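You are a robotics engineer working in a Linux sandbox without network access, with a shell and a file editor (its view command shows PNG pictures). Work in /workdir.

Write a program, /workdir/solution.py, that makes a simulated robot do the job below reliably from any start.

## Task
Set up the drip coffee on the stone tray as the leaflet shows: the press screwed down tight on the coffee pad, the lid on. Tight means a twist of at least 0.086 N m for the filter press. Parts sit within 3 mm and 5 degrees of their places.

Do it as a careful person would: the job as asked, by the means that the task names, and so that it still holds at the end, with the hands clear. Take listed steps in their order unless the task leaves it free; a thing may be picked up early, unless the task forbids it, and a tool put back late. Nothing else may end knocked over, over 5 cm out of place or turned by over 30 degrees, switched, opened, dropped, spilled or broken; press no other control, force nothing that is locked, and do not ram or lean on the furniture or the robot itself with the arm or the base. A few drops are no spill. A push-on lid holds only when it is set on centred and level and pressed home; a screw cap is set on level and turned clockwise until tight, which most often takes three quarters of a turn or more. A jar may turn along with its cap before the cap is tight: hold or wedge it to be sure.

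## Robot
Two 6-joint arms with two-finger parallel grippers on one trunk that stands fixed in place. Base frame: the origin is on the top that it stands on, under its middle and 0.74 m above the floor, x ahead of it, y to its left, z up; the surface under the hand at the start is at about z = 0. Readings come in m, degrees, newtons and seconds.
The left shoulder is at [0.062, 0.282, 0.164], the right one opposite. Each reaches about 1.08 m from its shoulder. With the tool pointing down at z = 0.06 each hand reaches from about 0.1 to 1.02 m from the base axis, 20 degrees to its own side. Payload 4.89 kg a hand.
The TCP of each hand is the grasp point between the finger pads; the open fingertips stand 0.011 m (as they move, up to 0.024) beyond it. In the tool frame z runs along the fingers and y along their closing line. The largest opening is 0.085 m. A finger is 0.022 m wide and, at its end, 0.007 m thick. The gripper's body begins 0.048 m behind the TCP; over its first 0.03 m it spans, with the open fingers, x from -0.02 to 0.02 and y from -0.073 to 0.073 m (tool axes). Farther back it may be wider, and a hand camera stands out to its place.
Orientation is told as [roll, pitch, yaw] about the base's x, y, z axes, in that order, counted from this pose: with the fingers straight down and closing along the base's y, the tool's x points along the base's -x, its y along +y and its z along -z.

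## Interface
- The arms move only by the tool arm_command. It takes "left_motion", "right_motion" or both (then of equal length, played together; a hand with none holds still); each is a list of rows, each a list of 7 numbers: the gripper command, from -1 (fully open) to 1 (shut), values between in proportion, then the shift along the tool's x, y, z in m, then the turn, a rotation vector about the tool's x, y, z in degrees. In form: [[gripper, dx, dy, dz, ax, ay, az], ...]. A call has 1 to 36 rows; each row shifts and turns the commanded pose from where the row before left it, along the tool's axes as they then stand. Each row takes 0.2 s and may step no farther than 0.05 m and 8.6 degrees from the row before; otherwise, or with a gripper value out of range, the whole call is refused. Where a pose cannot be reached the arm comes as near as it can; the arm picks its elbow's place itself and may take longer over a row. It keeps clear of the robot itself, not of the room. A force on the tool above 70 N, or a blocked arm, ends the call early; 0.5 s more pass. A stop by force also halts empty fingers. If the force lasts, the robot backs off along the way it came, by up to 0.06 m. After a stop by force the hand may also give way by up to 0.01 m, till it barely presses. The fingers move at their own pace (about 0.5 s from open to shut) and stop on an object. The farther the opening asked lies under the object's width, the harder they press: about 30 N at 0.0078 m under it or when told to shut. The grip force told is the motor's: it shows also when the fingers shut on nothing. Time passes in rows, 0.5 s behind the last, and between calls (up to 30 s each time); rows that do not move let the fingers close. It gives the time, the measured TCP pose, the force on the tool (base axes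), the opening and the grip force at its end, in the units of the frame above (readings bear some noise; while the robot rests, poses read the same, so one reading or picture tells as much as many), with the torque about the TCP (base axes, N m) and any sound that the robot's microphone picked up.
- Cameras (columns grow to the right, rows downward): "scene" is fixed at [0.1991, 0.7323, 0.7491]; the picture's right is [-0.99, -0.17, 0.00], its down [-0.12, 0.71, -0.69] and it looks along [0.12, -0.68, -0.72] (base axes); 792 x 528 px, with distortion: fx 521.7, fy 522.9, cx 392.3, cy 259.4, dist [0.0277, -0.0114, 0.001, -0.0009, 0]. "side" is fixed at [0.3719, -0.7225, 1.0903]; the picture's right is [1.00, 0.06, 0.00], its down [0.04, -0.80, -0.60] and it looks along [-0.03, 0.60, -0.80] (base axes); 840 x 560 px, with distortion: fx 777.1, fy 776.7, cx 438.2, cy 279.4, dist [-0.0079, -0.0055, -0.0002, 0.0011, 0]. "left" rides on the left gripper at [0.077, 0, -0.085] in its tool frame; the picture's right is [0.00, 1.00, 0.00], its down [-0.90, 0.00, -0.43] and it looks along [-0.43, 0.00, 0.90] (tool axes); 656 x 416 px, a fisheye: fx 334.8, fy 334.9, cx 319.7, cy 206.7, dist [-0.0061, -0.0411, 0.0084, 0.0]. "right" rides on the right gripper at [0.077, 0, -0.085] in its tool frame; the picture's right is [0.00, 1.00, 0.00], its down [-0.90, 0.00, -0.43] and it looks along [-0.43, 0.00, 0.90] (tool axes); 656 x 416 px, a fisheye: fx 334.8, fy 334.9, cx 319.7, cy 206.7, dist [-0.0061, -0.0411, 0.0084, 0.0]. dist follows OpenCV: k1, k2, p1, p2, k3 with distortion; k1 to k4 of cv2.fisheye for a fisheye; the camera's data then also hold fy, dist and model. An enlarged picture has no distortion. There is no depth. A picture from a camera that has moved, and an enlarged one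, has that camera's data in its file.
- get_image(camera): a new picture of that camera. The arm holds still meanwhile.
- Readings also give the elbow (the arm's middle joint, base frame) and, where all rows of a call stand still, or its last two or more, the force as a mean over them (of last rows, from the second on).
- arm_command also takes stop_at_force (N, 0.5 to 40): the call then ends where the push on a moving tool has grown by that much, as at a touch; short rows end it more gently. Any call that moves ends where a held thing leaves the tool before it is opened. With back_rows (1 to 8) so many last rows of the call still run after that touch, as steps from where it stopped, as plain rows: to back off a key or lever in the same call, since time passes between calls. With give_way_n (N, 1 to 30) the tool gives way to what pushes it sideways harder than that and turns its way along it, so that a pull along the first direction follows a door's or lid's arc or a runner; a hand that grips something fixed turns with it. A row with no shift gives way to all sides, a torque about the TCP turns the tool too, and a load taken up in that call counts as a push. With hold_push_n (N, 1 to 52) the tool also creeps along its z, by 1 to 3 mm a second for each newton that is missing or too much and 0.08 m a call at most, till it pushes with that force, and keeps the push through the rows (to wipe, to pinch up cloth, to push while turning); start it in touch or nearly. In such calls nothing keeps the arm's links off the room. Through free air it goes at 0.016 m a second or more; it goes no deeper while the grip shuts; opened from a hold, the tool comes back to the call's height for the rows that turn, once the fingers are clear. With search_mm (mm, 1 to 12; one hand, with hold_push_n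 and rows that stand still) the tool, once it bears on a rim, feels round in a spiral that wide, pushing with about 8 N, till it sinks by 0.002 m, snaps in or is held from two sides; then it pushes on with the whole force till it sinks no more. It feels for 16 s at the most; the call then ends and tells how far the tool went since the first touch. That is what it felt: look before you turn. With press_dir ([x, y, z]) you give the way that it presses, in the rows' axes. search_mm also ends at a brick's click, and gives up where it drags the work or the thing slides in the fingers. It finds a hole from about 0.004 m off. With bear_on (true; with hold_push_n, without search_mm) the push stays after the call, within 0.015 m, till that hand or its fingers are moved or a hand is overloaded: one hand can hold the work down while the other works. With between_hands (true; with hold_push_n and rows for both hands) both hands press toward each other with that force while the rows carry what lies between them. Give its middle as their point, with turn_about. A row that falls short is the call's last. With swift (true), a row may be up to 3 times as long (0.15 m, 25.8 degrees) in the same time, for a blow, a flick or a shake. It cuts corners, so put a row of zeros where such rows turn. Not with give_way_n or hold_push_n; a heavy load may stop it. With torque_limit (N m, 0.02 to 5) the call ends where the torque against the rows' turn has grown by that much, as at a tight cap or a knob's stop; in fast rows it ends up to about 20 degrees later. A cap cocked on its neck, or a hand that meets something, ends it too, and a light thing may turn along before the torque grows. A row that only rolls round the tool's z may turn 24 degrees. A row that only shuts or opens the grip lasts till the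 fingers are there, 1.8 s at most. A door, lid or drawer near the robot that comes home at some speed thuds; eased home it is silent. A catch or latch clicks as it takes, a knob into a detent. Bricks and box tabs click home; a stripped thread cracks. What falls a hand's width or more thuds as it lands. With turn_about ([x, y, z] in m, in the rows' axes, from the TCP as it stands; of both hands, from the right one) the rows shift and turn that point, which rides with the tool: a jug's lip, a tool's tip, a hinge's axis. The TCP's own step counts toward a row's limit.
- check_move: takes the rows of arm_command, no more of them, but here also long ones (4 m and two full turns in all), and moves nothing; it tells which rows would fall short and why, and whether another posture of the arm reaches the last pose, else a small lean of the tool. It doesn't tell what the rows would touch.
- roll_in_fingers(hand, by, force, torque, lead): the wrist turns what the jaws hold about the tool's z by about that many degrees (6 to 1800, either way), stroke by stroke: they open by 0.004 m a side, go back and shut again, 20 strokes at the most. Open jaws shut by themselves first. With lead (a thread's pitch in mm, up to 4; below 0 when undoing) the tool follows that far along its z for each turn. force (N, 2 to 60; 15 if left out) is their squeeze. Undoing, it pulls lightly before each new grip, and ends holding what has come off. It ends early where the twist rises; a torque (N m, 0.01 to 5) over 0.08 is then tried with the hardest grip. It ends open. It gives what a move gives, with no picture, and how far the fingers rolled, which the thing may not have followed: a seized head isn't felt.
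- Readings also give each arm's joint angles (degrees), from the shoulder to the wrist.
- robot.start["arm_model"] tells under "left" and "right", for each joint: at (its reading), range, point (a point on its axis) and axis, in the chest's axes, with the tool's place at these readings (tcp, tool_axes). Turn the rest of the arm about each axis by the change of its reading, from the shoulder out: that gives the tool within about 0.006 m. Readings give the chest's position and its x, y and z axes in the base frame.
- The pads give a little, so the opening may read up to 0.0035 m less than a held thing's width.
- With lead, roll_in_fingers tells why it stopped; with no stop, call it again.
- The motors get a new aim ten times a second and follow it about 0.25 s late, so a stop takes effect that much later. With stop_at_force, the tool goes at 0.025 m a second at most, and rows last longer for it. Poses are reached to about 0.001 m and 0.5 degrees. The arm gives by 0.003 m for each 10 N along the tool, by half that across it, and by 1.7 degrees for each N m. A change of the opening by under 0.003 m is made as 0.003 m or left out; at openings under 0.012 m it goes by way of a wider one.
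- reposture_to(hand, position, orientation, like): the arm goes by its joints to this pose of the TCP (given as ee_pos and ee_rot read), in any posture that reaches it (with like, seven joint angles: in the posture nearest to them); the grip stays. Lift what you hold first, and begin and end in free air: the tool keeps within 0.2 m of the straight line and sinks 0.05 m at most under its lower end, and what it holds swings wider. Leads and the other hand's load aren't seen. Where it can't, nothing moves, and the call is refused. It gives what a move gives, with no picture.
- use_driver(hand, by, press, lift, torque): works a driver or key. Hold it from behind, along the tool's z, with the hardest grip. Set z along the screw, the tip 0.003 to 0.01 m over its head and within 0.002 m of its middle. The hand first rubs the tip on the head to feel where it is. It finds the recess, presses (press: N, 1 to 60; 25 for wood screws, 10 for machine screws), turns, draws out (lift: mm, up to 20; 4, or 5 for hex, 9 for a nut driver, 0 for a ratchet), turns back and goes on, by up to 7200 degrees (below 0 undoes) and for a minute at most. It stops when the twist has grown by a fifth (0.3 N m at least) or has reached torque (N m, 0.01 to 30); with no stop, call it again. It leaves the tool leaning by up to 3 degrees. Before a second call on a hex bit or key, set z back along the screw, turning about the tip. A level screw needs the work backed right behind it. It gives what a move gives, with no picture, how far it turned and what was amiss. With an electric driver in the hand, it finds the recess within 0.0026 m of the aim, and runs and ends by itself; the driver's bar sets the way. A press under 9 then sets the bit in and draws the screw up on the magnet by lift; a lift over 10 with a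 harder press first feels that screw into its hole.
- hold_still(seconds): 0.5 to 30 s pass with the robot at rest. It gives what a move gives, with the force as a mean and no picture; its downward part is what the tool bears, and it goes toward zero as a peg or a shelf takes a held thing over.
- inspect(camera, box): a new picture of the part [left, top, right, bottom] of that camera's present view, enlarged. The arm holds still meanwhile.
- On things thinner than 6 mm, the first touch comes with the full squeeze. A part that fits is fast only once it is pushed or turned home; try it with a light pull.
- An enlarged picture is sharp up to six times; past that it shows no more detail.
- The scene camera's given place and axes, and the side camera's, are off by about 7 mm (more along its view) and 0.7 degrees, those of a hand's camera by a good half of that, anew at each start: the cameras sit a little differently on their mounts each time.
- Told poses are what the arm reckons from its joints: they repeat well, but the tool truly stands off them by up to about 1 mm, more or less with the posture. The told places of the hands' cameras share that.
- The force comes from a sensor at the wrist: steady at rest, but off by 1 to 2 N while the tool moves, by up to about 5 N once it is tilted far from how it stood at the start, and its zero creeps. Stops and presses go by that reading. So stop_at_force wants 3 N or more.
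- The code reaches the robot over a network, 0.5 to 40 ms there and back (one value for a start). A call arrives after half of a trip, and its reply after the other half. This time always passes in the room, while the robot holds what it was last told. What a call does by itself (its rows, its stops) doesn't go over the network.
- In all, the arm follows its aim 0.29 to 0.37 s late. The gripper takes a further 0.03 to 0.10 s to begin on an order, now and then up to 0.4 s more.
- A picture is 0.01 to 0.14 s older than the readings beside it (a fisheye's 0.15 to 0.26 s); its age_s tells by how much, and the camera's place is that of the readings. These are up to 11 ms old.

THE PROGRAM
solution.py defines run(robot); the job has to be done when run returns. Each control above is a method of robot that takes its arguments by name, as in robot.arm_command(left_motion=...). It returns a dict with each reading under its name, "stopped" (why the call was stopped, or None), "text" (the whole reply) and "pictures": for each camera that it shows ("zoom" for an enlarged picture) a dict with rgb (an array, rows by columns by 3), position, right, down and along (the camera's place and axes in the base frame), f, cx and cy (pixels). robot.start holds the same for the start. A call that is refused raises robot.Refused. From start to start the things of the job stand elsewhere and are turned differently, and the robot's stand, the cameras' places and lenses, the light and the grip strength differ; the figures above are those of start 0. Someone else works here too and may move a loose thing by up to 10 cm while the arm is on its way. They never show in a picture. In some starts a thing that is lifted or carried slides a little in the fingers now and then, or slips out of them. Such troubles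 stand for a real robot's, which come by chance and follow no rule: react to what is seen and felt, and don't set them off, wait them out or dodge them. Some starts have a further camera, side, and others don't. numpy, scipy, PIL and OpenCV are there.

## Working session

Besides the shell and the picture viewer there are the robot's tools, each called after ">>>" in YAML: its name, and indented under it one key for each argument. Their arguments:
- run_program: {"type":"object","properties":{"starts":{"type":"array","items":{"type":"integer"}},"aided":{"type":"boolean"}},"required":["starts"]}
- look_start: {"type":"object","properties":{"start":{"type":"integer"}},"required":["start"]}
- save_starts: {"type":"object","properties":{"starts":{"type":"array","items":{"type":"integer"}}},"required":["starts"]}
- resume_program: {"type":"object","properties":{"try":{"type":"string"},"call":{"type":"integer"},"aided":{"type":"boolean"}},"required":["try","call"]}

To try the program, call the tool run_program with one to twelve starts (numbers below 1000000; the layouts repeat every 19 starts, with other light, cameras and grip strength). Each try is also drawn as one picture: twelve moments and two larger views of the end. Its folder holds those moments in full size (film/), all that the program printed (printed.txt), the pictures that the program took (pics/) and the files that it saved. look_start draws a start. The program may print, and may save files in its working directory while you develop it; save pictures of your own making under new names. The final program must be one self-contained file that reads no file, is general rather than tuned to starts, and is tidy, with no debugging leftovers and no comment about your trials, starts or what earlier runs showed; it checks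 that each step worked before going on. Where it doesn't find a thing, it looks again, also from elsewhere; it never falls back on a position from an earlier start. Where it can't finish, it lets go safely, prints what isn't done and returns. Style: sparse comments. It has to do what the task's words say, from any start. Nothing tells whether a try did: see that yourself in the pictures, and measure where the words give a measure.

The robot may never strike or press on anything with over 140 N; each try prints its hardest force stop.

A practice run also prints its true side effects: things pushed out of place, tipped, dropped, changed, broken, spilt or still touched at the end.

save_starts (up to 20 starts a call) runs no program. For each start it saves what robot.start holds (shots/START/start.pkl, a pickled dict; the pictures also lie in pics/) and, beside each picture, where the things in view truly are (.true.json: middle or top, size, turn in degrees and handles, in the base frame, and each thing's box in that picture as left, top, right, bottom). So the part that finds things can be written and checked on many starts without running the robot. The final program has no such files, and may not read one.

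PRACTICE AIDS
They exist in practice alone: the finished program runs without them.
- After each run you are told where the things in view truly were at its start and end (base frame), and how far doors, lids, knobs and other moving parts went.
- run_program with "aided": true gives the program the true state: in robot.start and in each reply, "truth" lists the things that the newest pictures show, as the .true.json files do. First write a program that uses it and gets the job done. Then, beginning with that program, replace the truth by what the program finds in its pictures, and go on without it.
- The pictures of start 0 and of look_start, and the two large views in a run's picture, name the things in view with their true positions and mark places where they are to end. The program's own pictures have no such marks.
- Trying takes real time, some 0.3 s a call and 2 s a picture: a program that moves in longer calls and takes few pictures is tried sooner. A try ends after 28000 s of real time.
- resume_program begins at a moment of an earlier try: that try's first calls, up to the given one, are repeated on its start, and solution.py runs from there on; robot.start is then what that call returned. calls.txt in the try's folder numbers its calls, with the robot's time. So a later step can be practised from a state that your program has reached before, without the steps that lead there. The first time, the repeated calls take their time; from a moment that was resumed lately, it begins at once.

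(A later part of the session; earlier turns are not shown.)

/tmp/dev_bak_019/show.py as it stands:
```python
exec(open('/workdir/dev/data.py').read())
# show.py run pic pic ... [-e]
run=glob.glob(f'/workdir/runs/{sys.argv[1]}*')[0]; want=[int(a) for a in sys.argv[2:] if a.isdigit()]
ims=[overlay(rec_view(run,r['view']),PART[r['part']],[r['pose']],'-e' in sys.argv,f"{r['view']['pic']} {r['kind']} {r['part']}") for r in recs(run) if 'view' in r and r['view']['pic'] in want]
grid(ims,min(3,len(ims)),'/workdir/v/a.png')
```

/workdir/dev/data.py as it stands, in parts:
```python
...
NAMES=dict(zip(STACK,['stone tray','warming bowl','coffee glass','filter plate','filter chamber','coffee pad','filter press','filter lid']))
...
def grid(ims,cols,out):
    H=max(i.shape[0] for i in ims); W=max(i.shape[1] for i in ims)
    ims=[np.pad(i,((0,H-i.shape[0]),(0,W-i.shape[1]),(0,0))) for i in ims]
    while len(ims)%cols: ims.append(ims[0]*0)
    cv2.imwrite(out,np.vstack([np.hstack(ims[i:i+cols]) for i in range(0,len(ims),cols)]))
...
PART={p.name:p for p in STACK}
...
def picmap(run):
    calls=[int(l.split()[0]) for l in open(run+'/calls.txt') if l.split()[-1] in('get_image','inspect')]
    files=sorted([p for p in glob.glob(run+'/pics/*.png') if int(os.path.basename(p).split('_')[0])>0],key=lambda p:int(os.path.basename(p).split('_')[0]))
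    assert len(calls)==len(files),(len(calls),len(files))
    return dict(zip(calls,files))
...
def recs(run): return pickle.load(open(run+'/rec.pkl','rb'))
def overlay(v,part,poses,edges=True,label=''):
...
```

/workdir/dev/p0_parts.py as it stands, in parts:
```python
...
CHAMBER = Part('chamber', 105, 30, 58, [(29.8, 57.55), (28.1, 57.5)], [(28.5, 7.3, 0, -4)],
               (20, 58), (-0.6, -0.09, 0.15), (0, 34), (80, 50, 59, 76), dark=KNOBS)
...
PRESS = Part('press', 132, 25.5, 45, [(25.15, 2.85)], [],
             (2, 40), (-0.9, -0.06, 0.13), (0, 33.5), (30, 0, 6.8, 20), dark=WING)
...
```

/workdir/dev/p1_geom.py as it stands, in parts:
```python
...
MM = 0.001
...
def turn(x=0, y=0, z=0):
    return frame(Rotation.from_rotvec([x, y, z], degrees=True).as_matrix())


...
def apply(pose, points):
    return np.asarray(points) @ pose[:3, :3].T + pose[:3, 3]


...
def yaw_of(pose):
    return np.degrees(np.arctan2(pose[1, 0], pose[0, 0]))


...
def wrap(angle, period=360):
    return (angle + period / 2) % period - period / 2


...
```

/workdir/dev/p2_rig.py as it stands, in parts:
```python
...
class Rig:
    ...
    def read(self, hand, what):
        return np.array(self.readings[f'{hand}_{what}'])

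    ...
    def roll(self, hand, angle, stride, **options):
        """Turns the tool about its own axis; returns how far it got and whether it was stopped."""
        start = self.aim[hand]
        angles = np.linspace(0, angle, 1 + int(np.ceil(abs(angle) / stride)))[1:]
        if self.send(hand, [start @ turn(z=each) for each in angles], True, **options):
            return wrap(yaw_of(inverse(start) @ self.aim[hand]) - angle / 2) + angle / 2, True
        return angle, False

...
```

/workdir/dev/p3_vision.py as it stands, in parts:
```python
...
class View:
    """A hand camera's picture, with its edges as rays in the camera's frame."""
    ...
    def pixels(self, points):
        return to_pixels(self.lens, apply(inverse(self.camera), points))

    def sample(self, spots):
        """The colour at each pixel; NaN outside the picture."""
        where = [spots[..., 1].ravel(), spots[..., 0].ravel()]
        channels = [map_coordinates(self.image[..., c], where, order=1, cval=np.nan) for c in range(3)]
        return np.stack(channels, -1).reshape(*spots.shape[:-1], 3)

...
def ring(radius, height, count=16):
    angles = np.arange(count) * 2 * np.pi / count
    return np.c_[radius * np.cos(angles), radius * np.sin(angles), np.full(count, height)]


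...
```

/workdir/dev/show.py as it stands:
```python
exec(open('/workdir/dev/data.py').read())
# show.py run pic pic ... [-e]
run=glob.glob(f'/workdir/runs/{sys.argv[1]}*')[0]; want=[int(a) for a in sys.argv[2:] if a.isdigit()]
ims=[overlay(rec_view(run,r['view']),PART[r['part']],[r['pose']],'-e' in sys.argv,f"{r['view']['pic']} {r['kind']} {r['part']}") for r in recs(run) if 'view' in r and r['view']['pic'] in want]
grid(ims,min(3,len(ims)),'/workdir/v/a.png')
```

View /workdir/v/a.png

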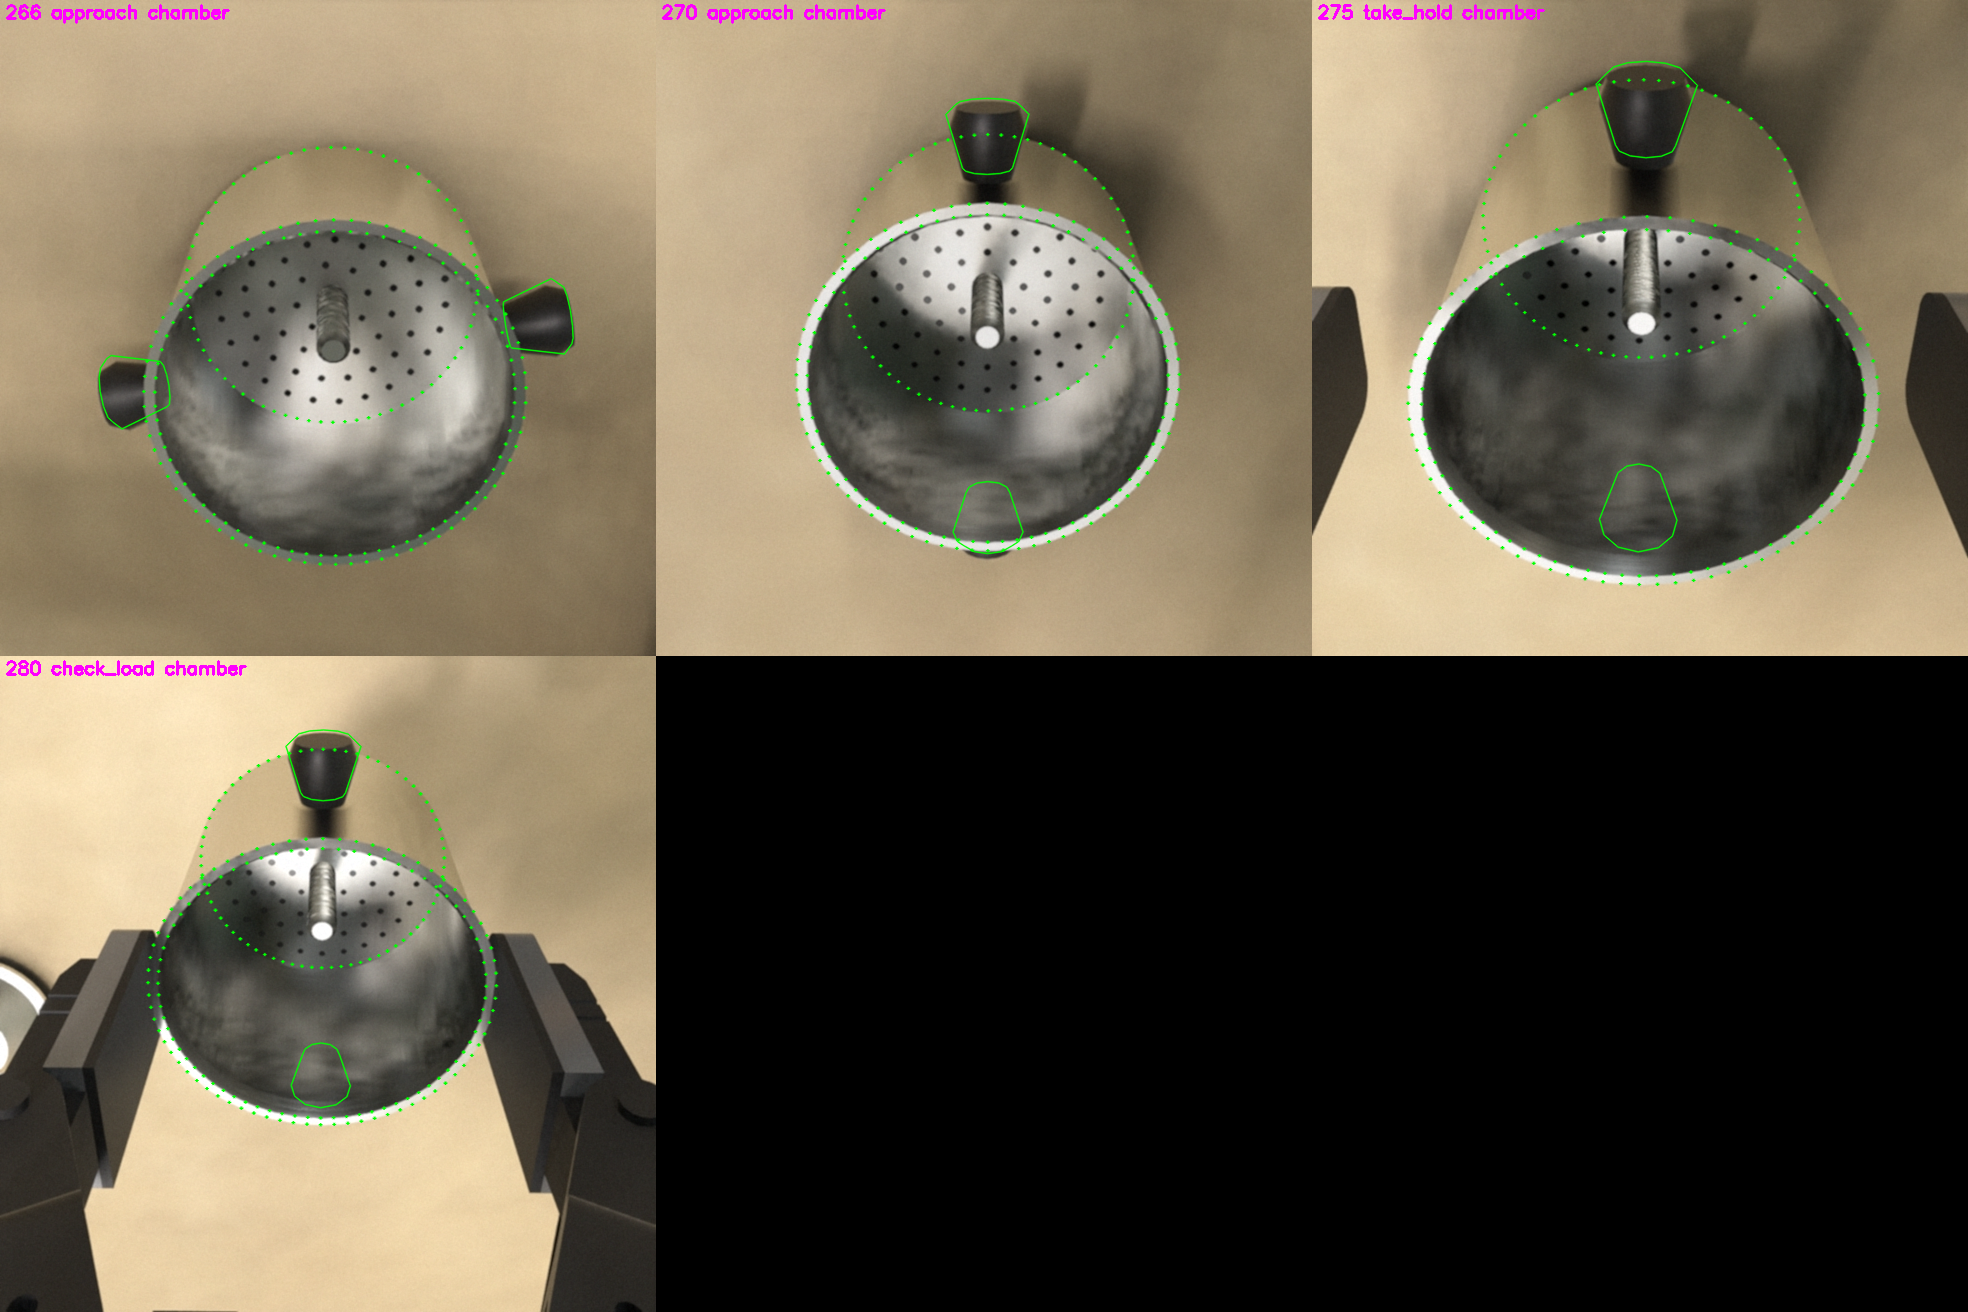

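```bash
cd /workdir; python3 dev/show.py 019_start30 288 291 299; sed -n 1,40p runs/019_start30/log.txt | cut -c1-150; cat > /tmp/y.py <<'E'
exec(open('/workdir/dev/data.py').read())
for run in sorted(glob.glob('runs/01[679]*')):
    for r in recs(run):
        if r.get('part')=='chamber' and r.get('pose') is not None:
            t=r['truth']['filter chamber']; e=wrap(yaw_of(r['pose'])-t['yaw'],180)
            if abs(e)>1.6: print(run,r['kind'],r['view']['pic'],'%.1f'%e,'guess %.1f'%wrap(yaw_of(r['guess'])-t['yaw'],180))
E
python3 /tmp/y.py
```

```text
[ 38   49.7] spot 8 views; leaflet (518.7 182.7 0.0 y6.7 t0.0)
[ 38   49.7]      tray None true(352 162 0 y89 t0)
[ 38   49.7]      bowl (342.0 376.0 0.0 y0.0 t0.0) true(347 373 0 y138 t0)
[ 38   49.7]      glass (336.0 -152.0 0.0 y0.0 t0.0) true(334 -151 0 y-169 t0)
[ 38   49.7]      plate (346.0 530.0 0.0 y0.0 t0.0) true(348 529 0 y-169 t0)
[ 38   49.7]      chamber (348.0 188.0 0.0 y0.0 t0.0) true(281 -11 0 y-79 t0)
[ 38   49.7]      pad (178.0 156.0 0.0 y0.0 t0.0) true(181 153 0 y-126 t0)
[ 38   49.7]      press (112.0 70.0 0.0 y0.0 t0.0) true(115 65 0 y137 t0)
[ 38   49.7]      lid (162.0 -156.0 0.0 y0.0 t0.0) true(164 -153 0 y58 t0)
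[ 72   96.4] spot 16 views; leaflet (518.7 182.7 0.0 y6.7 t0.0)
[ 72   96.4]      tray (350.0 166.0 0.0 y-90.0 t0.0) true(352 162 0 y89 t0)
[ 72   96.4]      bowl (344.0 376.0 0.0 y0.0 t0.0) true(347 373 0 y138 t0)
[ 72   96.4]      glass (336.0 -154.0 0.0 y0.0 t0.0) true(334 -151 0 y-169 t0)
[ 72   96.4]      plate (344.0 530.0 0.0 y0.0 t0.0) true(348 529 0 y-169 t0)
[ 72   96.4]      chamber (276.0 -6.0 0.0 y0.0 t0.0) true(281 -11 0 y-79 t0)
[ 72   96.4]      pad (178.0 156.0 0.0 y0.0 t0.0) true(181 153 0 y-126 t0)
[ 72   96.4]      press (110.0 66.0 0.0 y0.0 t0.0) true(115 65 0 y137 t0)
[ 72   96.4]      lid (162.0 -156.0 0.0 y0.0 t0.0) true(164 -153 0 y58 t0)
[ 96  138.3] mount [-0.0022 -0.0013 -0.0044  0.3296  0.0038  0.0048] [0.3513 0.1623] miss 0.35 6 true(352 162 0 y89 t0)
[122  178.8] mount [-0.0045  0.0015  0.0075  0.0914  0.1296  0.0716] [0.3515 0.1614] miss 0.31 6 true(352 162 0 y89 t0)
[122  178.8] spot 16 views; leaflet (518.7 182.7 0.0 y6.7 t0.0)
[122  178.8]      bowl (346.0 372.0 0.0 y0.0 t0.0) true(347 373 0 y138 t0)
[122  178.8]      glass (334.0 -152.0 0.0 y0.0 t0.0) true(334 -151 0 y-169 t0)
[122  178.8]      plate (346.0 528.0 0.0 y0.0 t0.0) true(348 529 0 y-169 t0)
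[122  178.8]      chamber (278.0 -12.0 0.0 y0.0 t0.0) true(281 -11 0 y-79 t0)
[122  178.8]      pad (180.0 152.0 0.0 y0.0 t0.0) true(181 153 0 y-126 t0)
[122  178.8]      press (114.0 64.0 0.0 y0.0 t0.0) true(115 65 0 y137 t0)
[122  178.8]      lid (164.0 -154.0 0.0 y0.0 t0.0) true(164 -153 0 y58 t0)
[122  178.8] ==== add bowl
[122  178.8] grasps bowl 67 right (332.9 323.2 57.8 y165.0 t9.0) 
[127  195.4] look approach r bowl (346.4 372.7 -0.2 y-0.0 t0.1) [0.56] true(347 373 0 y138 t0)
[127  195.4] grasps bowl 67 right (333.3 324.0 57.6 y165.0 t9.0) 
[132  201.6] look take_hold r bowl (346.5 373.1 -0.5 y0.0 t0.3) [0.44] true(347 373 0 y138 t0)
[134  203.7] grip r 0.0000 -> 0.0028 F27.9 f[ 1.2 -0.2  1.3] 
[138  208.9] look check_load r bowl (346.8 372.0 94.3 y-0.0 t0.9) [0.36] true(347 373 93 y139 t1)
[144  216.2] look set_down r tray (351.3 162.5 -0.2 y-90.0 t0.4) [0.98] true(352 162 0 y89 t0)
[147  219.8] look check_load r bowl (351.8 162.7 32.3 y-10.2 t0.0) [0.4] true(353 163 32 y129 t0)
[149  224.6]    STOP row 13 (right hand): touch [(13, 0.0802, [1.4, -0.5, 0.9])]
[155  230.1] look look_down r bowl (352.1 163.1 13.9 y-10.0 t0.1) [0.46] true(353 163 14 y129 t0)
[155  230.1] fault bowl 0.40 target (351.1 162.6 13.8 y-90.0 t0.0) 
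runs/017_start25 approach 236 -1.9 guess -85.0
runs/017_start25 set_down 346 -42.7 guess -0.9
runs/017_start32 look_down 384 11.4 guess 0.2
runs/017_start32 look_down 394 -10.4 guess -10.4
runs/017_start32 look_down 399 55.1 guess -21.4
runs/017_start32 look_down 450 56.1 guess 56.1
runs/017_start32 look_down 461 -12.7 guess -12.7
runs/017_start32 look_down 466 -24.7 guess -24.7
runs/017_start33 look_down 345 1.7 guess 1.7
runs/017_start33 look_down 350 2.7 guess 2.7
runs/017_start33 look_down 403 5.7 guess 5.7
runs/017_start34 look_down 330 -11.7 guess -0.1
runs/017_start34 look_down 335 70.9 guess -22.7
runs/017_start34 look_down 342 12.5 guess -82.1
runs/017_start34 look_down 400 -43.8 guess 1.5
runs/017_start34 look_down 405 79.2 guess 79.2
runs/017_start35 look_down 371 23.4 guess -1.1
runs/017_start35 look_down 400 -20.3 guess -0.1
runs/017_start35 look_down 405 64.6 guess -39.3
runs/017_start35 look_down 417 65.0 guess -14.6
runs/017_start35 look_down 434 65.4 guess 66.0
runs/017_start35 look_down 440 -1.6 guess 78.4
runs/019_start30 check_load 288 -8.8 guess -5.0
runs/019_start30 check_load 291 -8.2 guess -8.0
runs/019_start32 look_down 375 -4.3 guess -0.7
```

View /workdir/v/a.png

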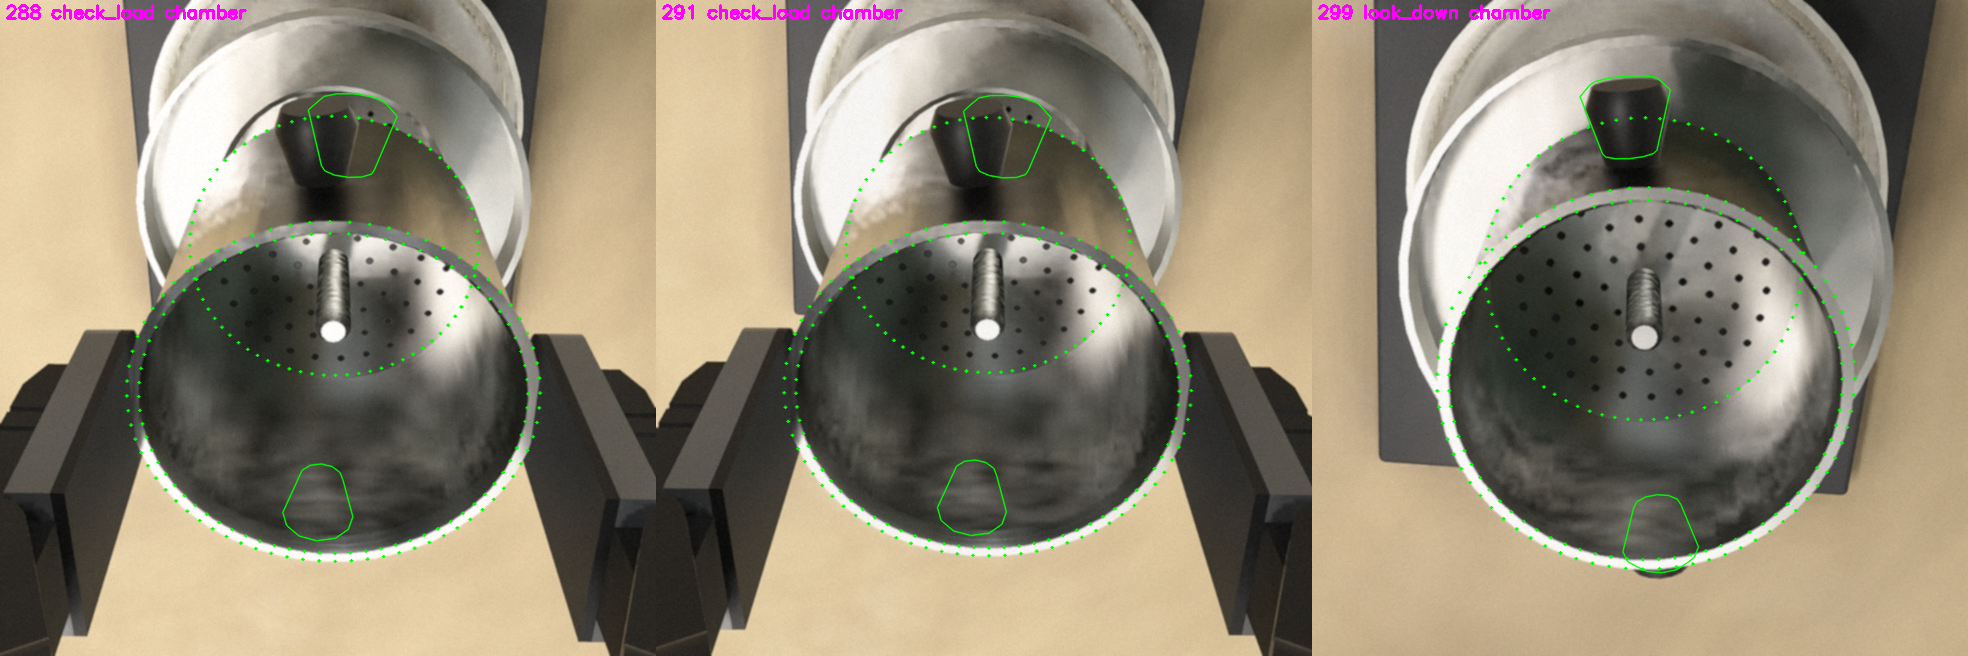

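```bash
cd /workdir; cat > /tmp/y.py <<'E'
exec(open('/workdir/dev/data.py').read())
items={'chamber':[],'press':[]}
for run in sorted(glob.glob('runs/01[5679]*')):
    try: R=recs(run)
    except Exception: continue
    for r in R:
        if r.get('part') in items and r.get('pose') is not None and (r['part']=='chamber' or r.get('opening',0)>0.012):
            part=PART[r['part']]; t=r['truth'][NAMES[part]]
            if t['tilt']>2 or np.hypot(*(r['pose'][:2,3]-t['centre'][:2]))>0.002: continue
            f=picmap(run)[r['view']['pic']]; d=r['view']
            v=View.__new__(View); v.lens=d['lens']; v.tool,v.mount,v.seat=d['tool'],d['mount'],d['seat']; v.file=f
            pose=r['pose']@turn(z=wrap(t['yaw']-yaw_of(r['pose']),180))
            items[r['part']].append((run[5:],r['kind'],d['pic'],v,pose))
pickle.dump({k:[(a,b,c,v.__dict__,p) for a,b,c,v,p in x] for k,x in items.items()},open('/tmp/yaw.pkl','wb')); print({k:len(x) for k,x in items.items()})
E
python3 /tmp/y.py
cat > /tmp/y2.py <<'E'
exec(open('/workdir/dev/data.py').read())
def load(name,step=1):
    out=[]
    for a,b,c,d,p in pickle.load(open('/tmp/yaw.pkl','rb'))[name][::step]:
        v=View.__new__(View); v.__dict__.update(d); v.image=cv2.imread(v.file)[...,::-1].copy(); out.append((a,b,c,v,p))
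    return out
def samp(v,spots):
    return np.stack([map_coordinates(v.image[...,c],[spots[...,1],spots[...,0]],order=1,cval=np.nan,output=float) for c in range(3)],-1)
View.sample=samp
def knobs(x):
    return np.array([[(end*xx,r*np.cos(a),x[6]+r*np.sin(a)) for xx,r in x[:6].reshape(3,2) for a in np.arange(0,6.2,np.pi/6)] for end in(1,-1)])*MM
def hullspots(v,pose,corners,n=48):
    hull = cv2.convexHull(v.pixels(apply(pose, corners)).astype(np.float32))[:, 0]
    hull = np.r_[hull, hull[:1]]
    run = np.r_[0, np.cumsum(np.linalg.norm(np.diff(hull, axis=0), axis=1))]
    spots = np.stack([np.interp(np.linspace(0, run[-1], n+1)[1:], run, hull[:, i]) for i in range(2)], 1)
    return spots,(np.roll(spots, -1, 0) - np.roll(spots, 1, 0))[:, ::-1] * [1,-1]
E
cat > /tmp/y3.py <<'E'
exec(open('/tmp/y2.py').read())
its=[i for i in load('chamber',3) if not(i[0]<'018' and i[1]=='look_down')]; print(len(its))
def sc(x):
    K=knobs(x); tot=0
    for _,_,_,v,p in its:
        for k in K:
            s,o=hullspots(v,p,k); a,b=(np.log(v.sample(s+w*0.15*o).mean(-1)+15) for w in(1,-1)); c=np.clip(np.nan_to_num(a-b)/0.4,-1,1)
            mouth = v.pixels(apply(p, ring(31*MM, 58*MM))).astype(np.float32)
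            c[[cv2.pointPolygonTest(mouth, tuple(q), False) > 0 for q in s]] = 0; tot+=c.mean()
    return tot/len(its)/2
x=np.array([30,4,38.5,6.5,40,5,38.]); best=sc(x); print(best)
for st in (1,.5,.5,.25):
    for i in range(7):
        for d in(st,-st):
            while True:
                y=x.copy(); y[i]+=d; s=sc(y)
                if s>best+1e-4: x,best=y,s
                else: break
    print(x,best)
E
python3 /tmp/y3.py
```

```text
{'chamber': 353, 'press': 203}
79
0.17564713360935078
[28.   4.  39.5  5.5 40.   6.  39. ] 0.2542410224503653
[28.5  4.  39.5  6.  39.5  6.  40. ] 0.2945535592920196
[29.   4.  38.5  6.  39.5  6.  40. ] 0.3034697594623542
[29.    4.   38.5   6.   39.75  5.5  39.75] 0.336091014562617
```

```bash
cd /workdir; cat >> /tmp/y3.py <<'E'
E
sed -i '/^x=np.array/,$d' /tmp/y3.py; cat >> /tmp/y3.py <<'E'
from scipy.optimize import minimize
x=np.array([29,4,38.5,6,39.75,5.5,39.75])
r=minimize(lambda x:-sc(x),x,method='Nelder-Mead',options=dict(initial_simplex=np.r_[[x],x+0.6*np.eye(7)],maxfev=350)); print(r.x.round(2),r.fun)
K=knobs(r.x); CHAMBER.dark=K
ims=[]
for it in its[::10][:8]:
    v=it[3]; v.lens=dict(v.lens,rgb=v.image); CHAMBER.circles=[]; ims.append(cv2.resize(overlay(v,CHAMBER,[it[4]],False),None,fx=.7,fy=.7,interpolation=cv2.INTER_AREA))
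grid(ims,4,'v/a.png')
E
python3 /tmp/y3.py
```

```text
79
[29.73  4.15 36.99  5.82 40.08  4.76 39.8 ] -0.3914524871967546
```

View /workdir/v/a.png

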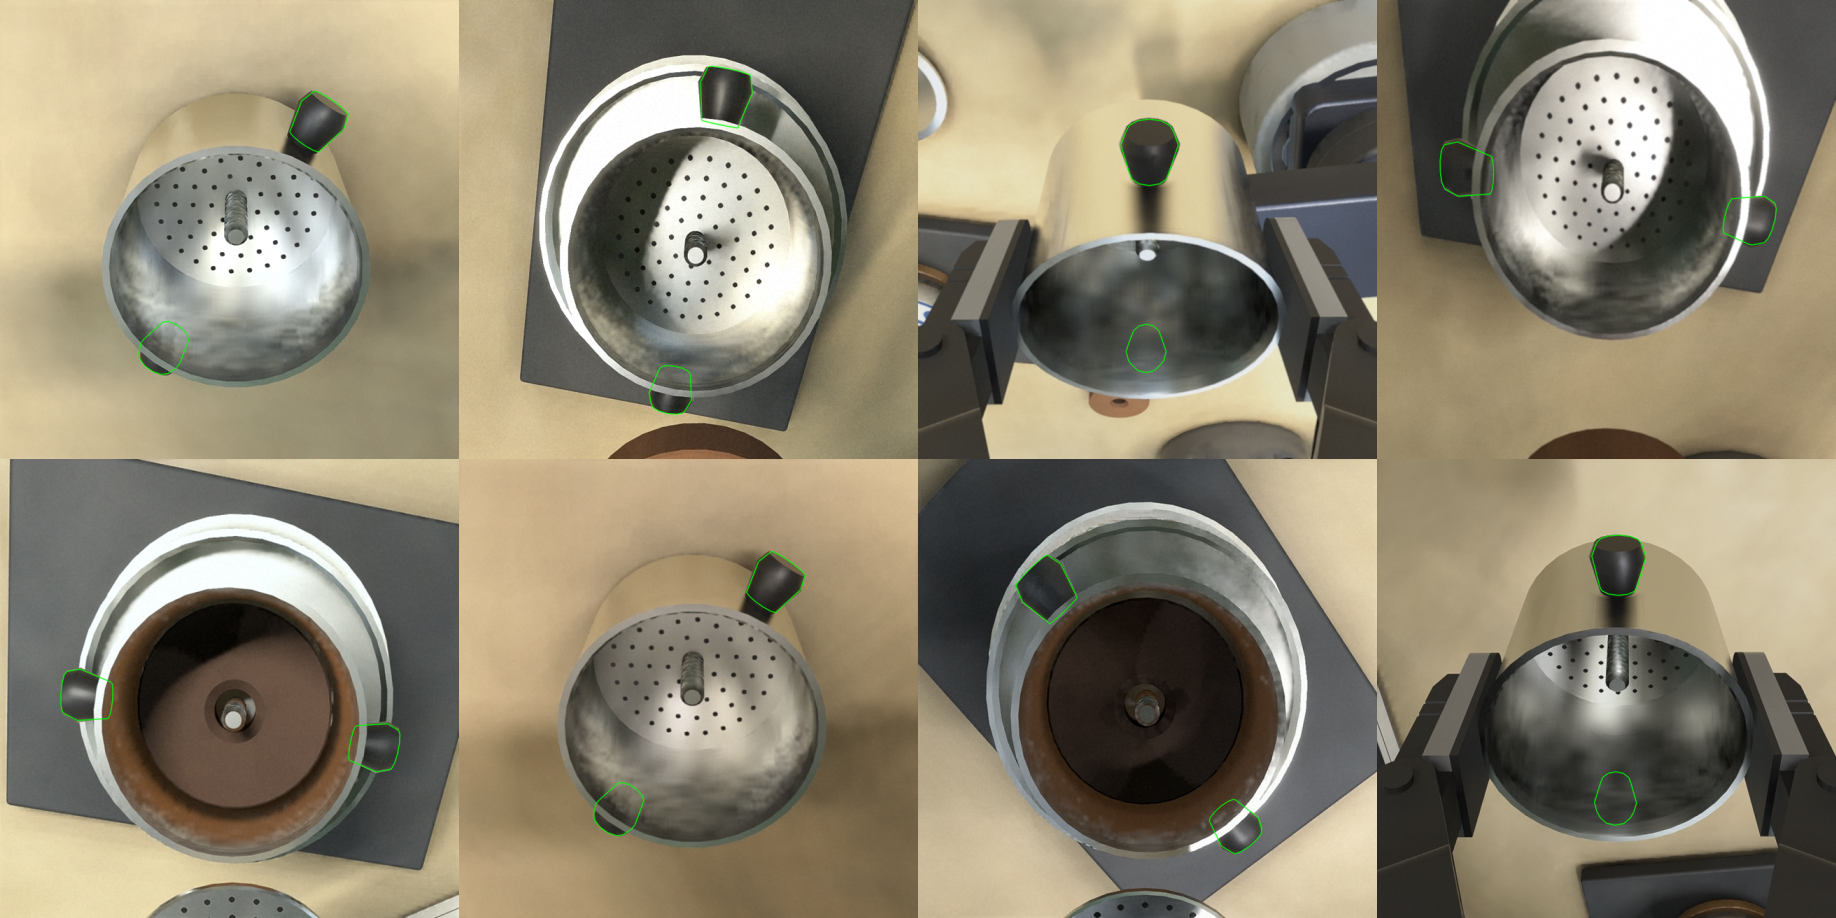

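```bash
cd /workdir; cat > /tmp/y4.py <<'E'
exec(open('/tmp/y2.py').read())
CHAMBER.dark=knobs(np.array([29.7,4.15,37,5.8,40.1,4.8,39.8]))
yaws=np.r_[np.arange(-90,-10,2),np.arange(-10,10,.5),np.arange(10,90,2)]
for part in (CHAMBER,PRESS):
    its=load(part.name); res={}
    for run,kind,pic,v,p in its:
        mouth = v.pixels(apply(p, ring(31*MM, 58*MM))).astype(np.float32)
        S=[hullspots(v,p@turn(z=y),k) for y in yaws for k in part.dark]; s=np.array([a for a,_ in S]); o=np.array([b for _,b in S])
        m=np.zeros(v.image.shape[:2],np.uint8)
        if part is CHAMBER: cv2.fillPoly(m,[mouth.round().astype(np.int32)],1)
        vis=1-map_coordinates(m,[s[...,1],s[...,0]],order=0)
        for w in (.15,.3):
            a,b=(np.log(v.sample(s+q*w*o).mean(-1)+15) for q in(1,-1)); d=np.nan_to_num(a-b)
            for sat in (.6,.3,.15):
                c=(np.clip(d/sat,-1,1)*vis).reshape(len(yaws),-1).mean(1); i=np.argmax(c)
                near=np.abs(yaws-yaws[i])<=6; wt=np.maximum(c-0.7*c[i],0)*near
                res.setdefault((w,sat),[]).append((yaws@wt/wt.sum(),c[i],c[np.abs(yaws)<3].max()-c[np.abs(yaws)>(6 if part is CHAMBER else 15)].max()))
    ok=np.array([not(i[0]<'018' and i[1]=='look_down' and part is CHAMBER) for i in its])
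    for k,r in res.items():
        r=np.array(r); e=np.abs(r[:,0]); lim=2 if part is CHAMBER else 5
        print(part.name,k,'bad all',(e>lim).sum(),'bad ok',(e[ok]>lim).sum(),'p95 %.2f'%np.percentile(e[ok],95),'min score %.2f'%r[ok,1].min(),'margins',np.sort(r[ok,2])[:5].round(2))
E
python3 /tmp/y4.py
```

```text
chamber (0.15, 0.6) bad all 1 bad ok 0 p95 0.70 min score 0.18 margins [0.11 0.13 0.13 0.13 0.14]
chamber (0.15, 0.3) bad all 0 bad ok 0 p95 0.70 min score 0.21 margins [0.12 0.18 0.19 0.19 0.2 ]
chamber (0.15, 0.15) bad all 0 bad ok 0 p95 0.70 min score 0.20 margins [0.06 0.1  0.1  0.13 0.15]
chamber (0.3, 0.6) bad all 1 bad ok 0 p95 0.68 min score 0.21 margins [0.09 0.12 0.12 0.12 0.14]
chamber (0.3, 0.3) bad all 0 bad ok 0 p95 0.71 min score 0.23 margins [0.08 0.11 0.12 0.14 0.14]
chamber (0.3, 0.15) bad all 1 bad ok 1 p95 0.74 min score 0.21 margins [0.02 0.03 0.07 0.08 0.11]
press (0.15, 0.6) bad all 17 bad ok 17 p95 5.82 min score 0.08 margins [-0.18 -0.15 -0.14 -0.12 -0.08]
press (0.15, 0.3) bad all 20 bad ok 20 p95 6.22 min score 0.13 margins [-0.28 -0.27 -0.21 -0.15 -0.13]
press (0.15, 0.15) bad all 21 bad ok 21 p95 8.60 min score 0.21 margins [-0.4  -0.38 -0.25 -0.24 -0.21]
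press (0.3, 0.6) bad all 7 bad ok 7 p95 3.26 min score 0.17 margins [-0.2  -0.12 -0.05  0.    0.03]
press (0.3, 0.3) bad all 7 bad ok 7 p95 2.81 min score 0.25 margins [-0.32 -0.17 -0.07 -0.05  0.05]
press (0.3, 0.15) bad all 7 bad ok 7 p95 2.75 min score 0.33 margins [-0.4  -0.17 -0.16 -0.09  0.03]
```

```bash
cd /workdir; cat > /tmp/y5.py <<'E'
exec(open('/tmp/y2.py').read())
from scipy.optimize import minimize
all_=load('press'); its=all_[::3]
def wing(x): return np.array([(a*l,b*w,z) for l,w,z in x.reshape(-1,3) for a in(1,-1) for b in(1,-1)])*MM
def sc(x):
    K=wing(x); tot=0
    for _,_,_,v,p in its:
        s,o=hullspots(v,p,K); a,b=(np.log(v.sample(s+w*0.15*o).mean(-1)+15) for w in(1,-1)); tot+=np.clip(np.nan_to_num(a-b)/0.4,-1,1).mean()
    return tot/len(its)
x=np.array([11.3,3.2,34.5,11.3,3.2,44.6]); print(sc(x))
r=minimize(lambda x:-sc(x),x,method='Nelder-Mead',options=dict(initial_simplex=np.r_[[x],x+0.6*np.eye(6)],maxfev=400)); print(r.x.round(2),r.fun)
PRESS.dark=[wing(r.x)]
yaws=np.arange(-90,90,1.5); ims=[]
for w,sat in ((.3,.3),(.2,.4),(.3,.6)):
  bad=[]
  for run,kind,pic,v,p in all_:
    S=[hullspots(v,p@turn(z=y),PRESS.dark[0]) for y in yaws]; s=np.array([a for a,_ in S]); o=np.array([b for _,b in S])
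    a,b=(np.log(v.sample(s+q*w*o).mean(-1)+15) for q in(1,-1)); c=np.clip(np.nan_to_num(a-b)/sat,-1,1).mean(1); i=np.argmax(c)
    if abs(yaws[i])>5:
        bad.append((run,kind,pic,yaws[i],round(c[i],2)))
        if (w,sat)==(.3,.3): v.lens=dict(v.lens,rgb=v.image); PRESS.circles=[]; ims.append(cv2.resize(overlay(v,PRESS,[p,p@turn(z=yaws[i])],False),None,fx=.7,fy=.7,interpolation=cv2.INTER_AREA))
  print(w,sat,[tuple(map(str,b)) for b in bad])
grid(ims[:8],4,'v/a.png')
E
python3 /tmp/y5.py
```

```text
0.5367301878233175
[10.91  2.97 32.6  10.53  3.51 43.96] -0.665558057394561
0.3 0.3 [('015_start18', 'pick_up', '494', '-6.0', '0.37'), ('016_start20', 'approach', '256', '9.0', '0.23'), ('017_start30', 'look_inside', '378', '9.0', '0.57'), ('017_start33', 'look_inside', '350', '13.5', '0.26')]
0.2 0.4 [('015_start18', 'pick_up', '494', '-6.0', '0.22'), ('016_start20', 'approach', '256', '9.0', '0.15'), ('016_start21', 'straighten', '364', '-7.5', '0.44'), ('016_start23', 'straighten', '359', '-7.5', '0.33'), ('016_start28', 'straighten', '359', '-7.5', '0.45'), ('017_start30', 'look_inside', '378', '9.0', '0.42'), ('017_start31', 'look_inside', '392', '6.0', '0.63'), ('017_start31', 'look_inside', '398', '6.0', '0.66'), ('017_start32', 'look_down', '368', '6.0', '0.49'), ('017_start32', 'look_inside', '456', '6.0', '0.45'), ('017_start33', 'look_inside', '350', '12.0', '0.23'), ('017_start35', 'look_down', '292', '-6.0', '0.24'), ('019_start30', 'look_down', '422', '6.0', '0.39'), ('019_start32', 'look_inside', '409', '-6.0', '0.41')]
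0.3 0.6 [('015_start18', 'pick_up', '494', '-6.0', '0.37'), ('016_start20', 'approach', '256', '9.0', '0.17'), ('016_start28', 'look_down', '289', '12.0', '0.21'), ('017_start30', 'look_inside', '378', '9.0', '0.52'), ('017_start33', 'look_inside', '350', '-10.5', '0.27')]
```

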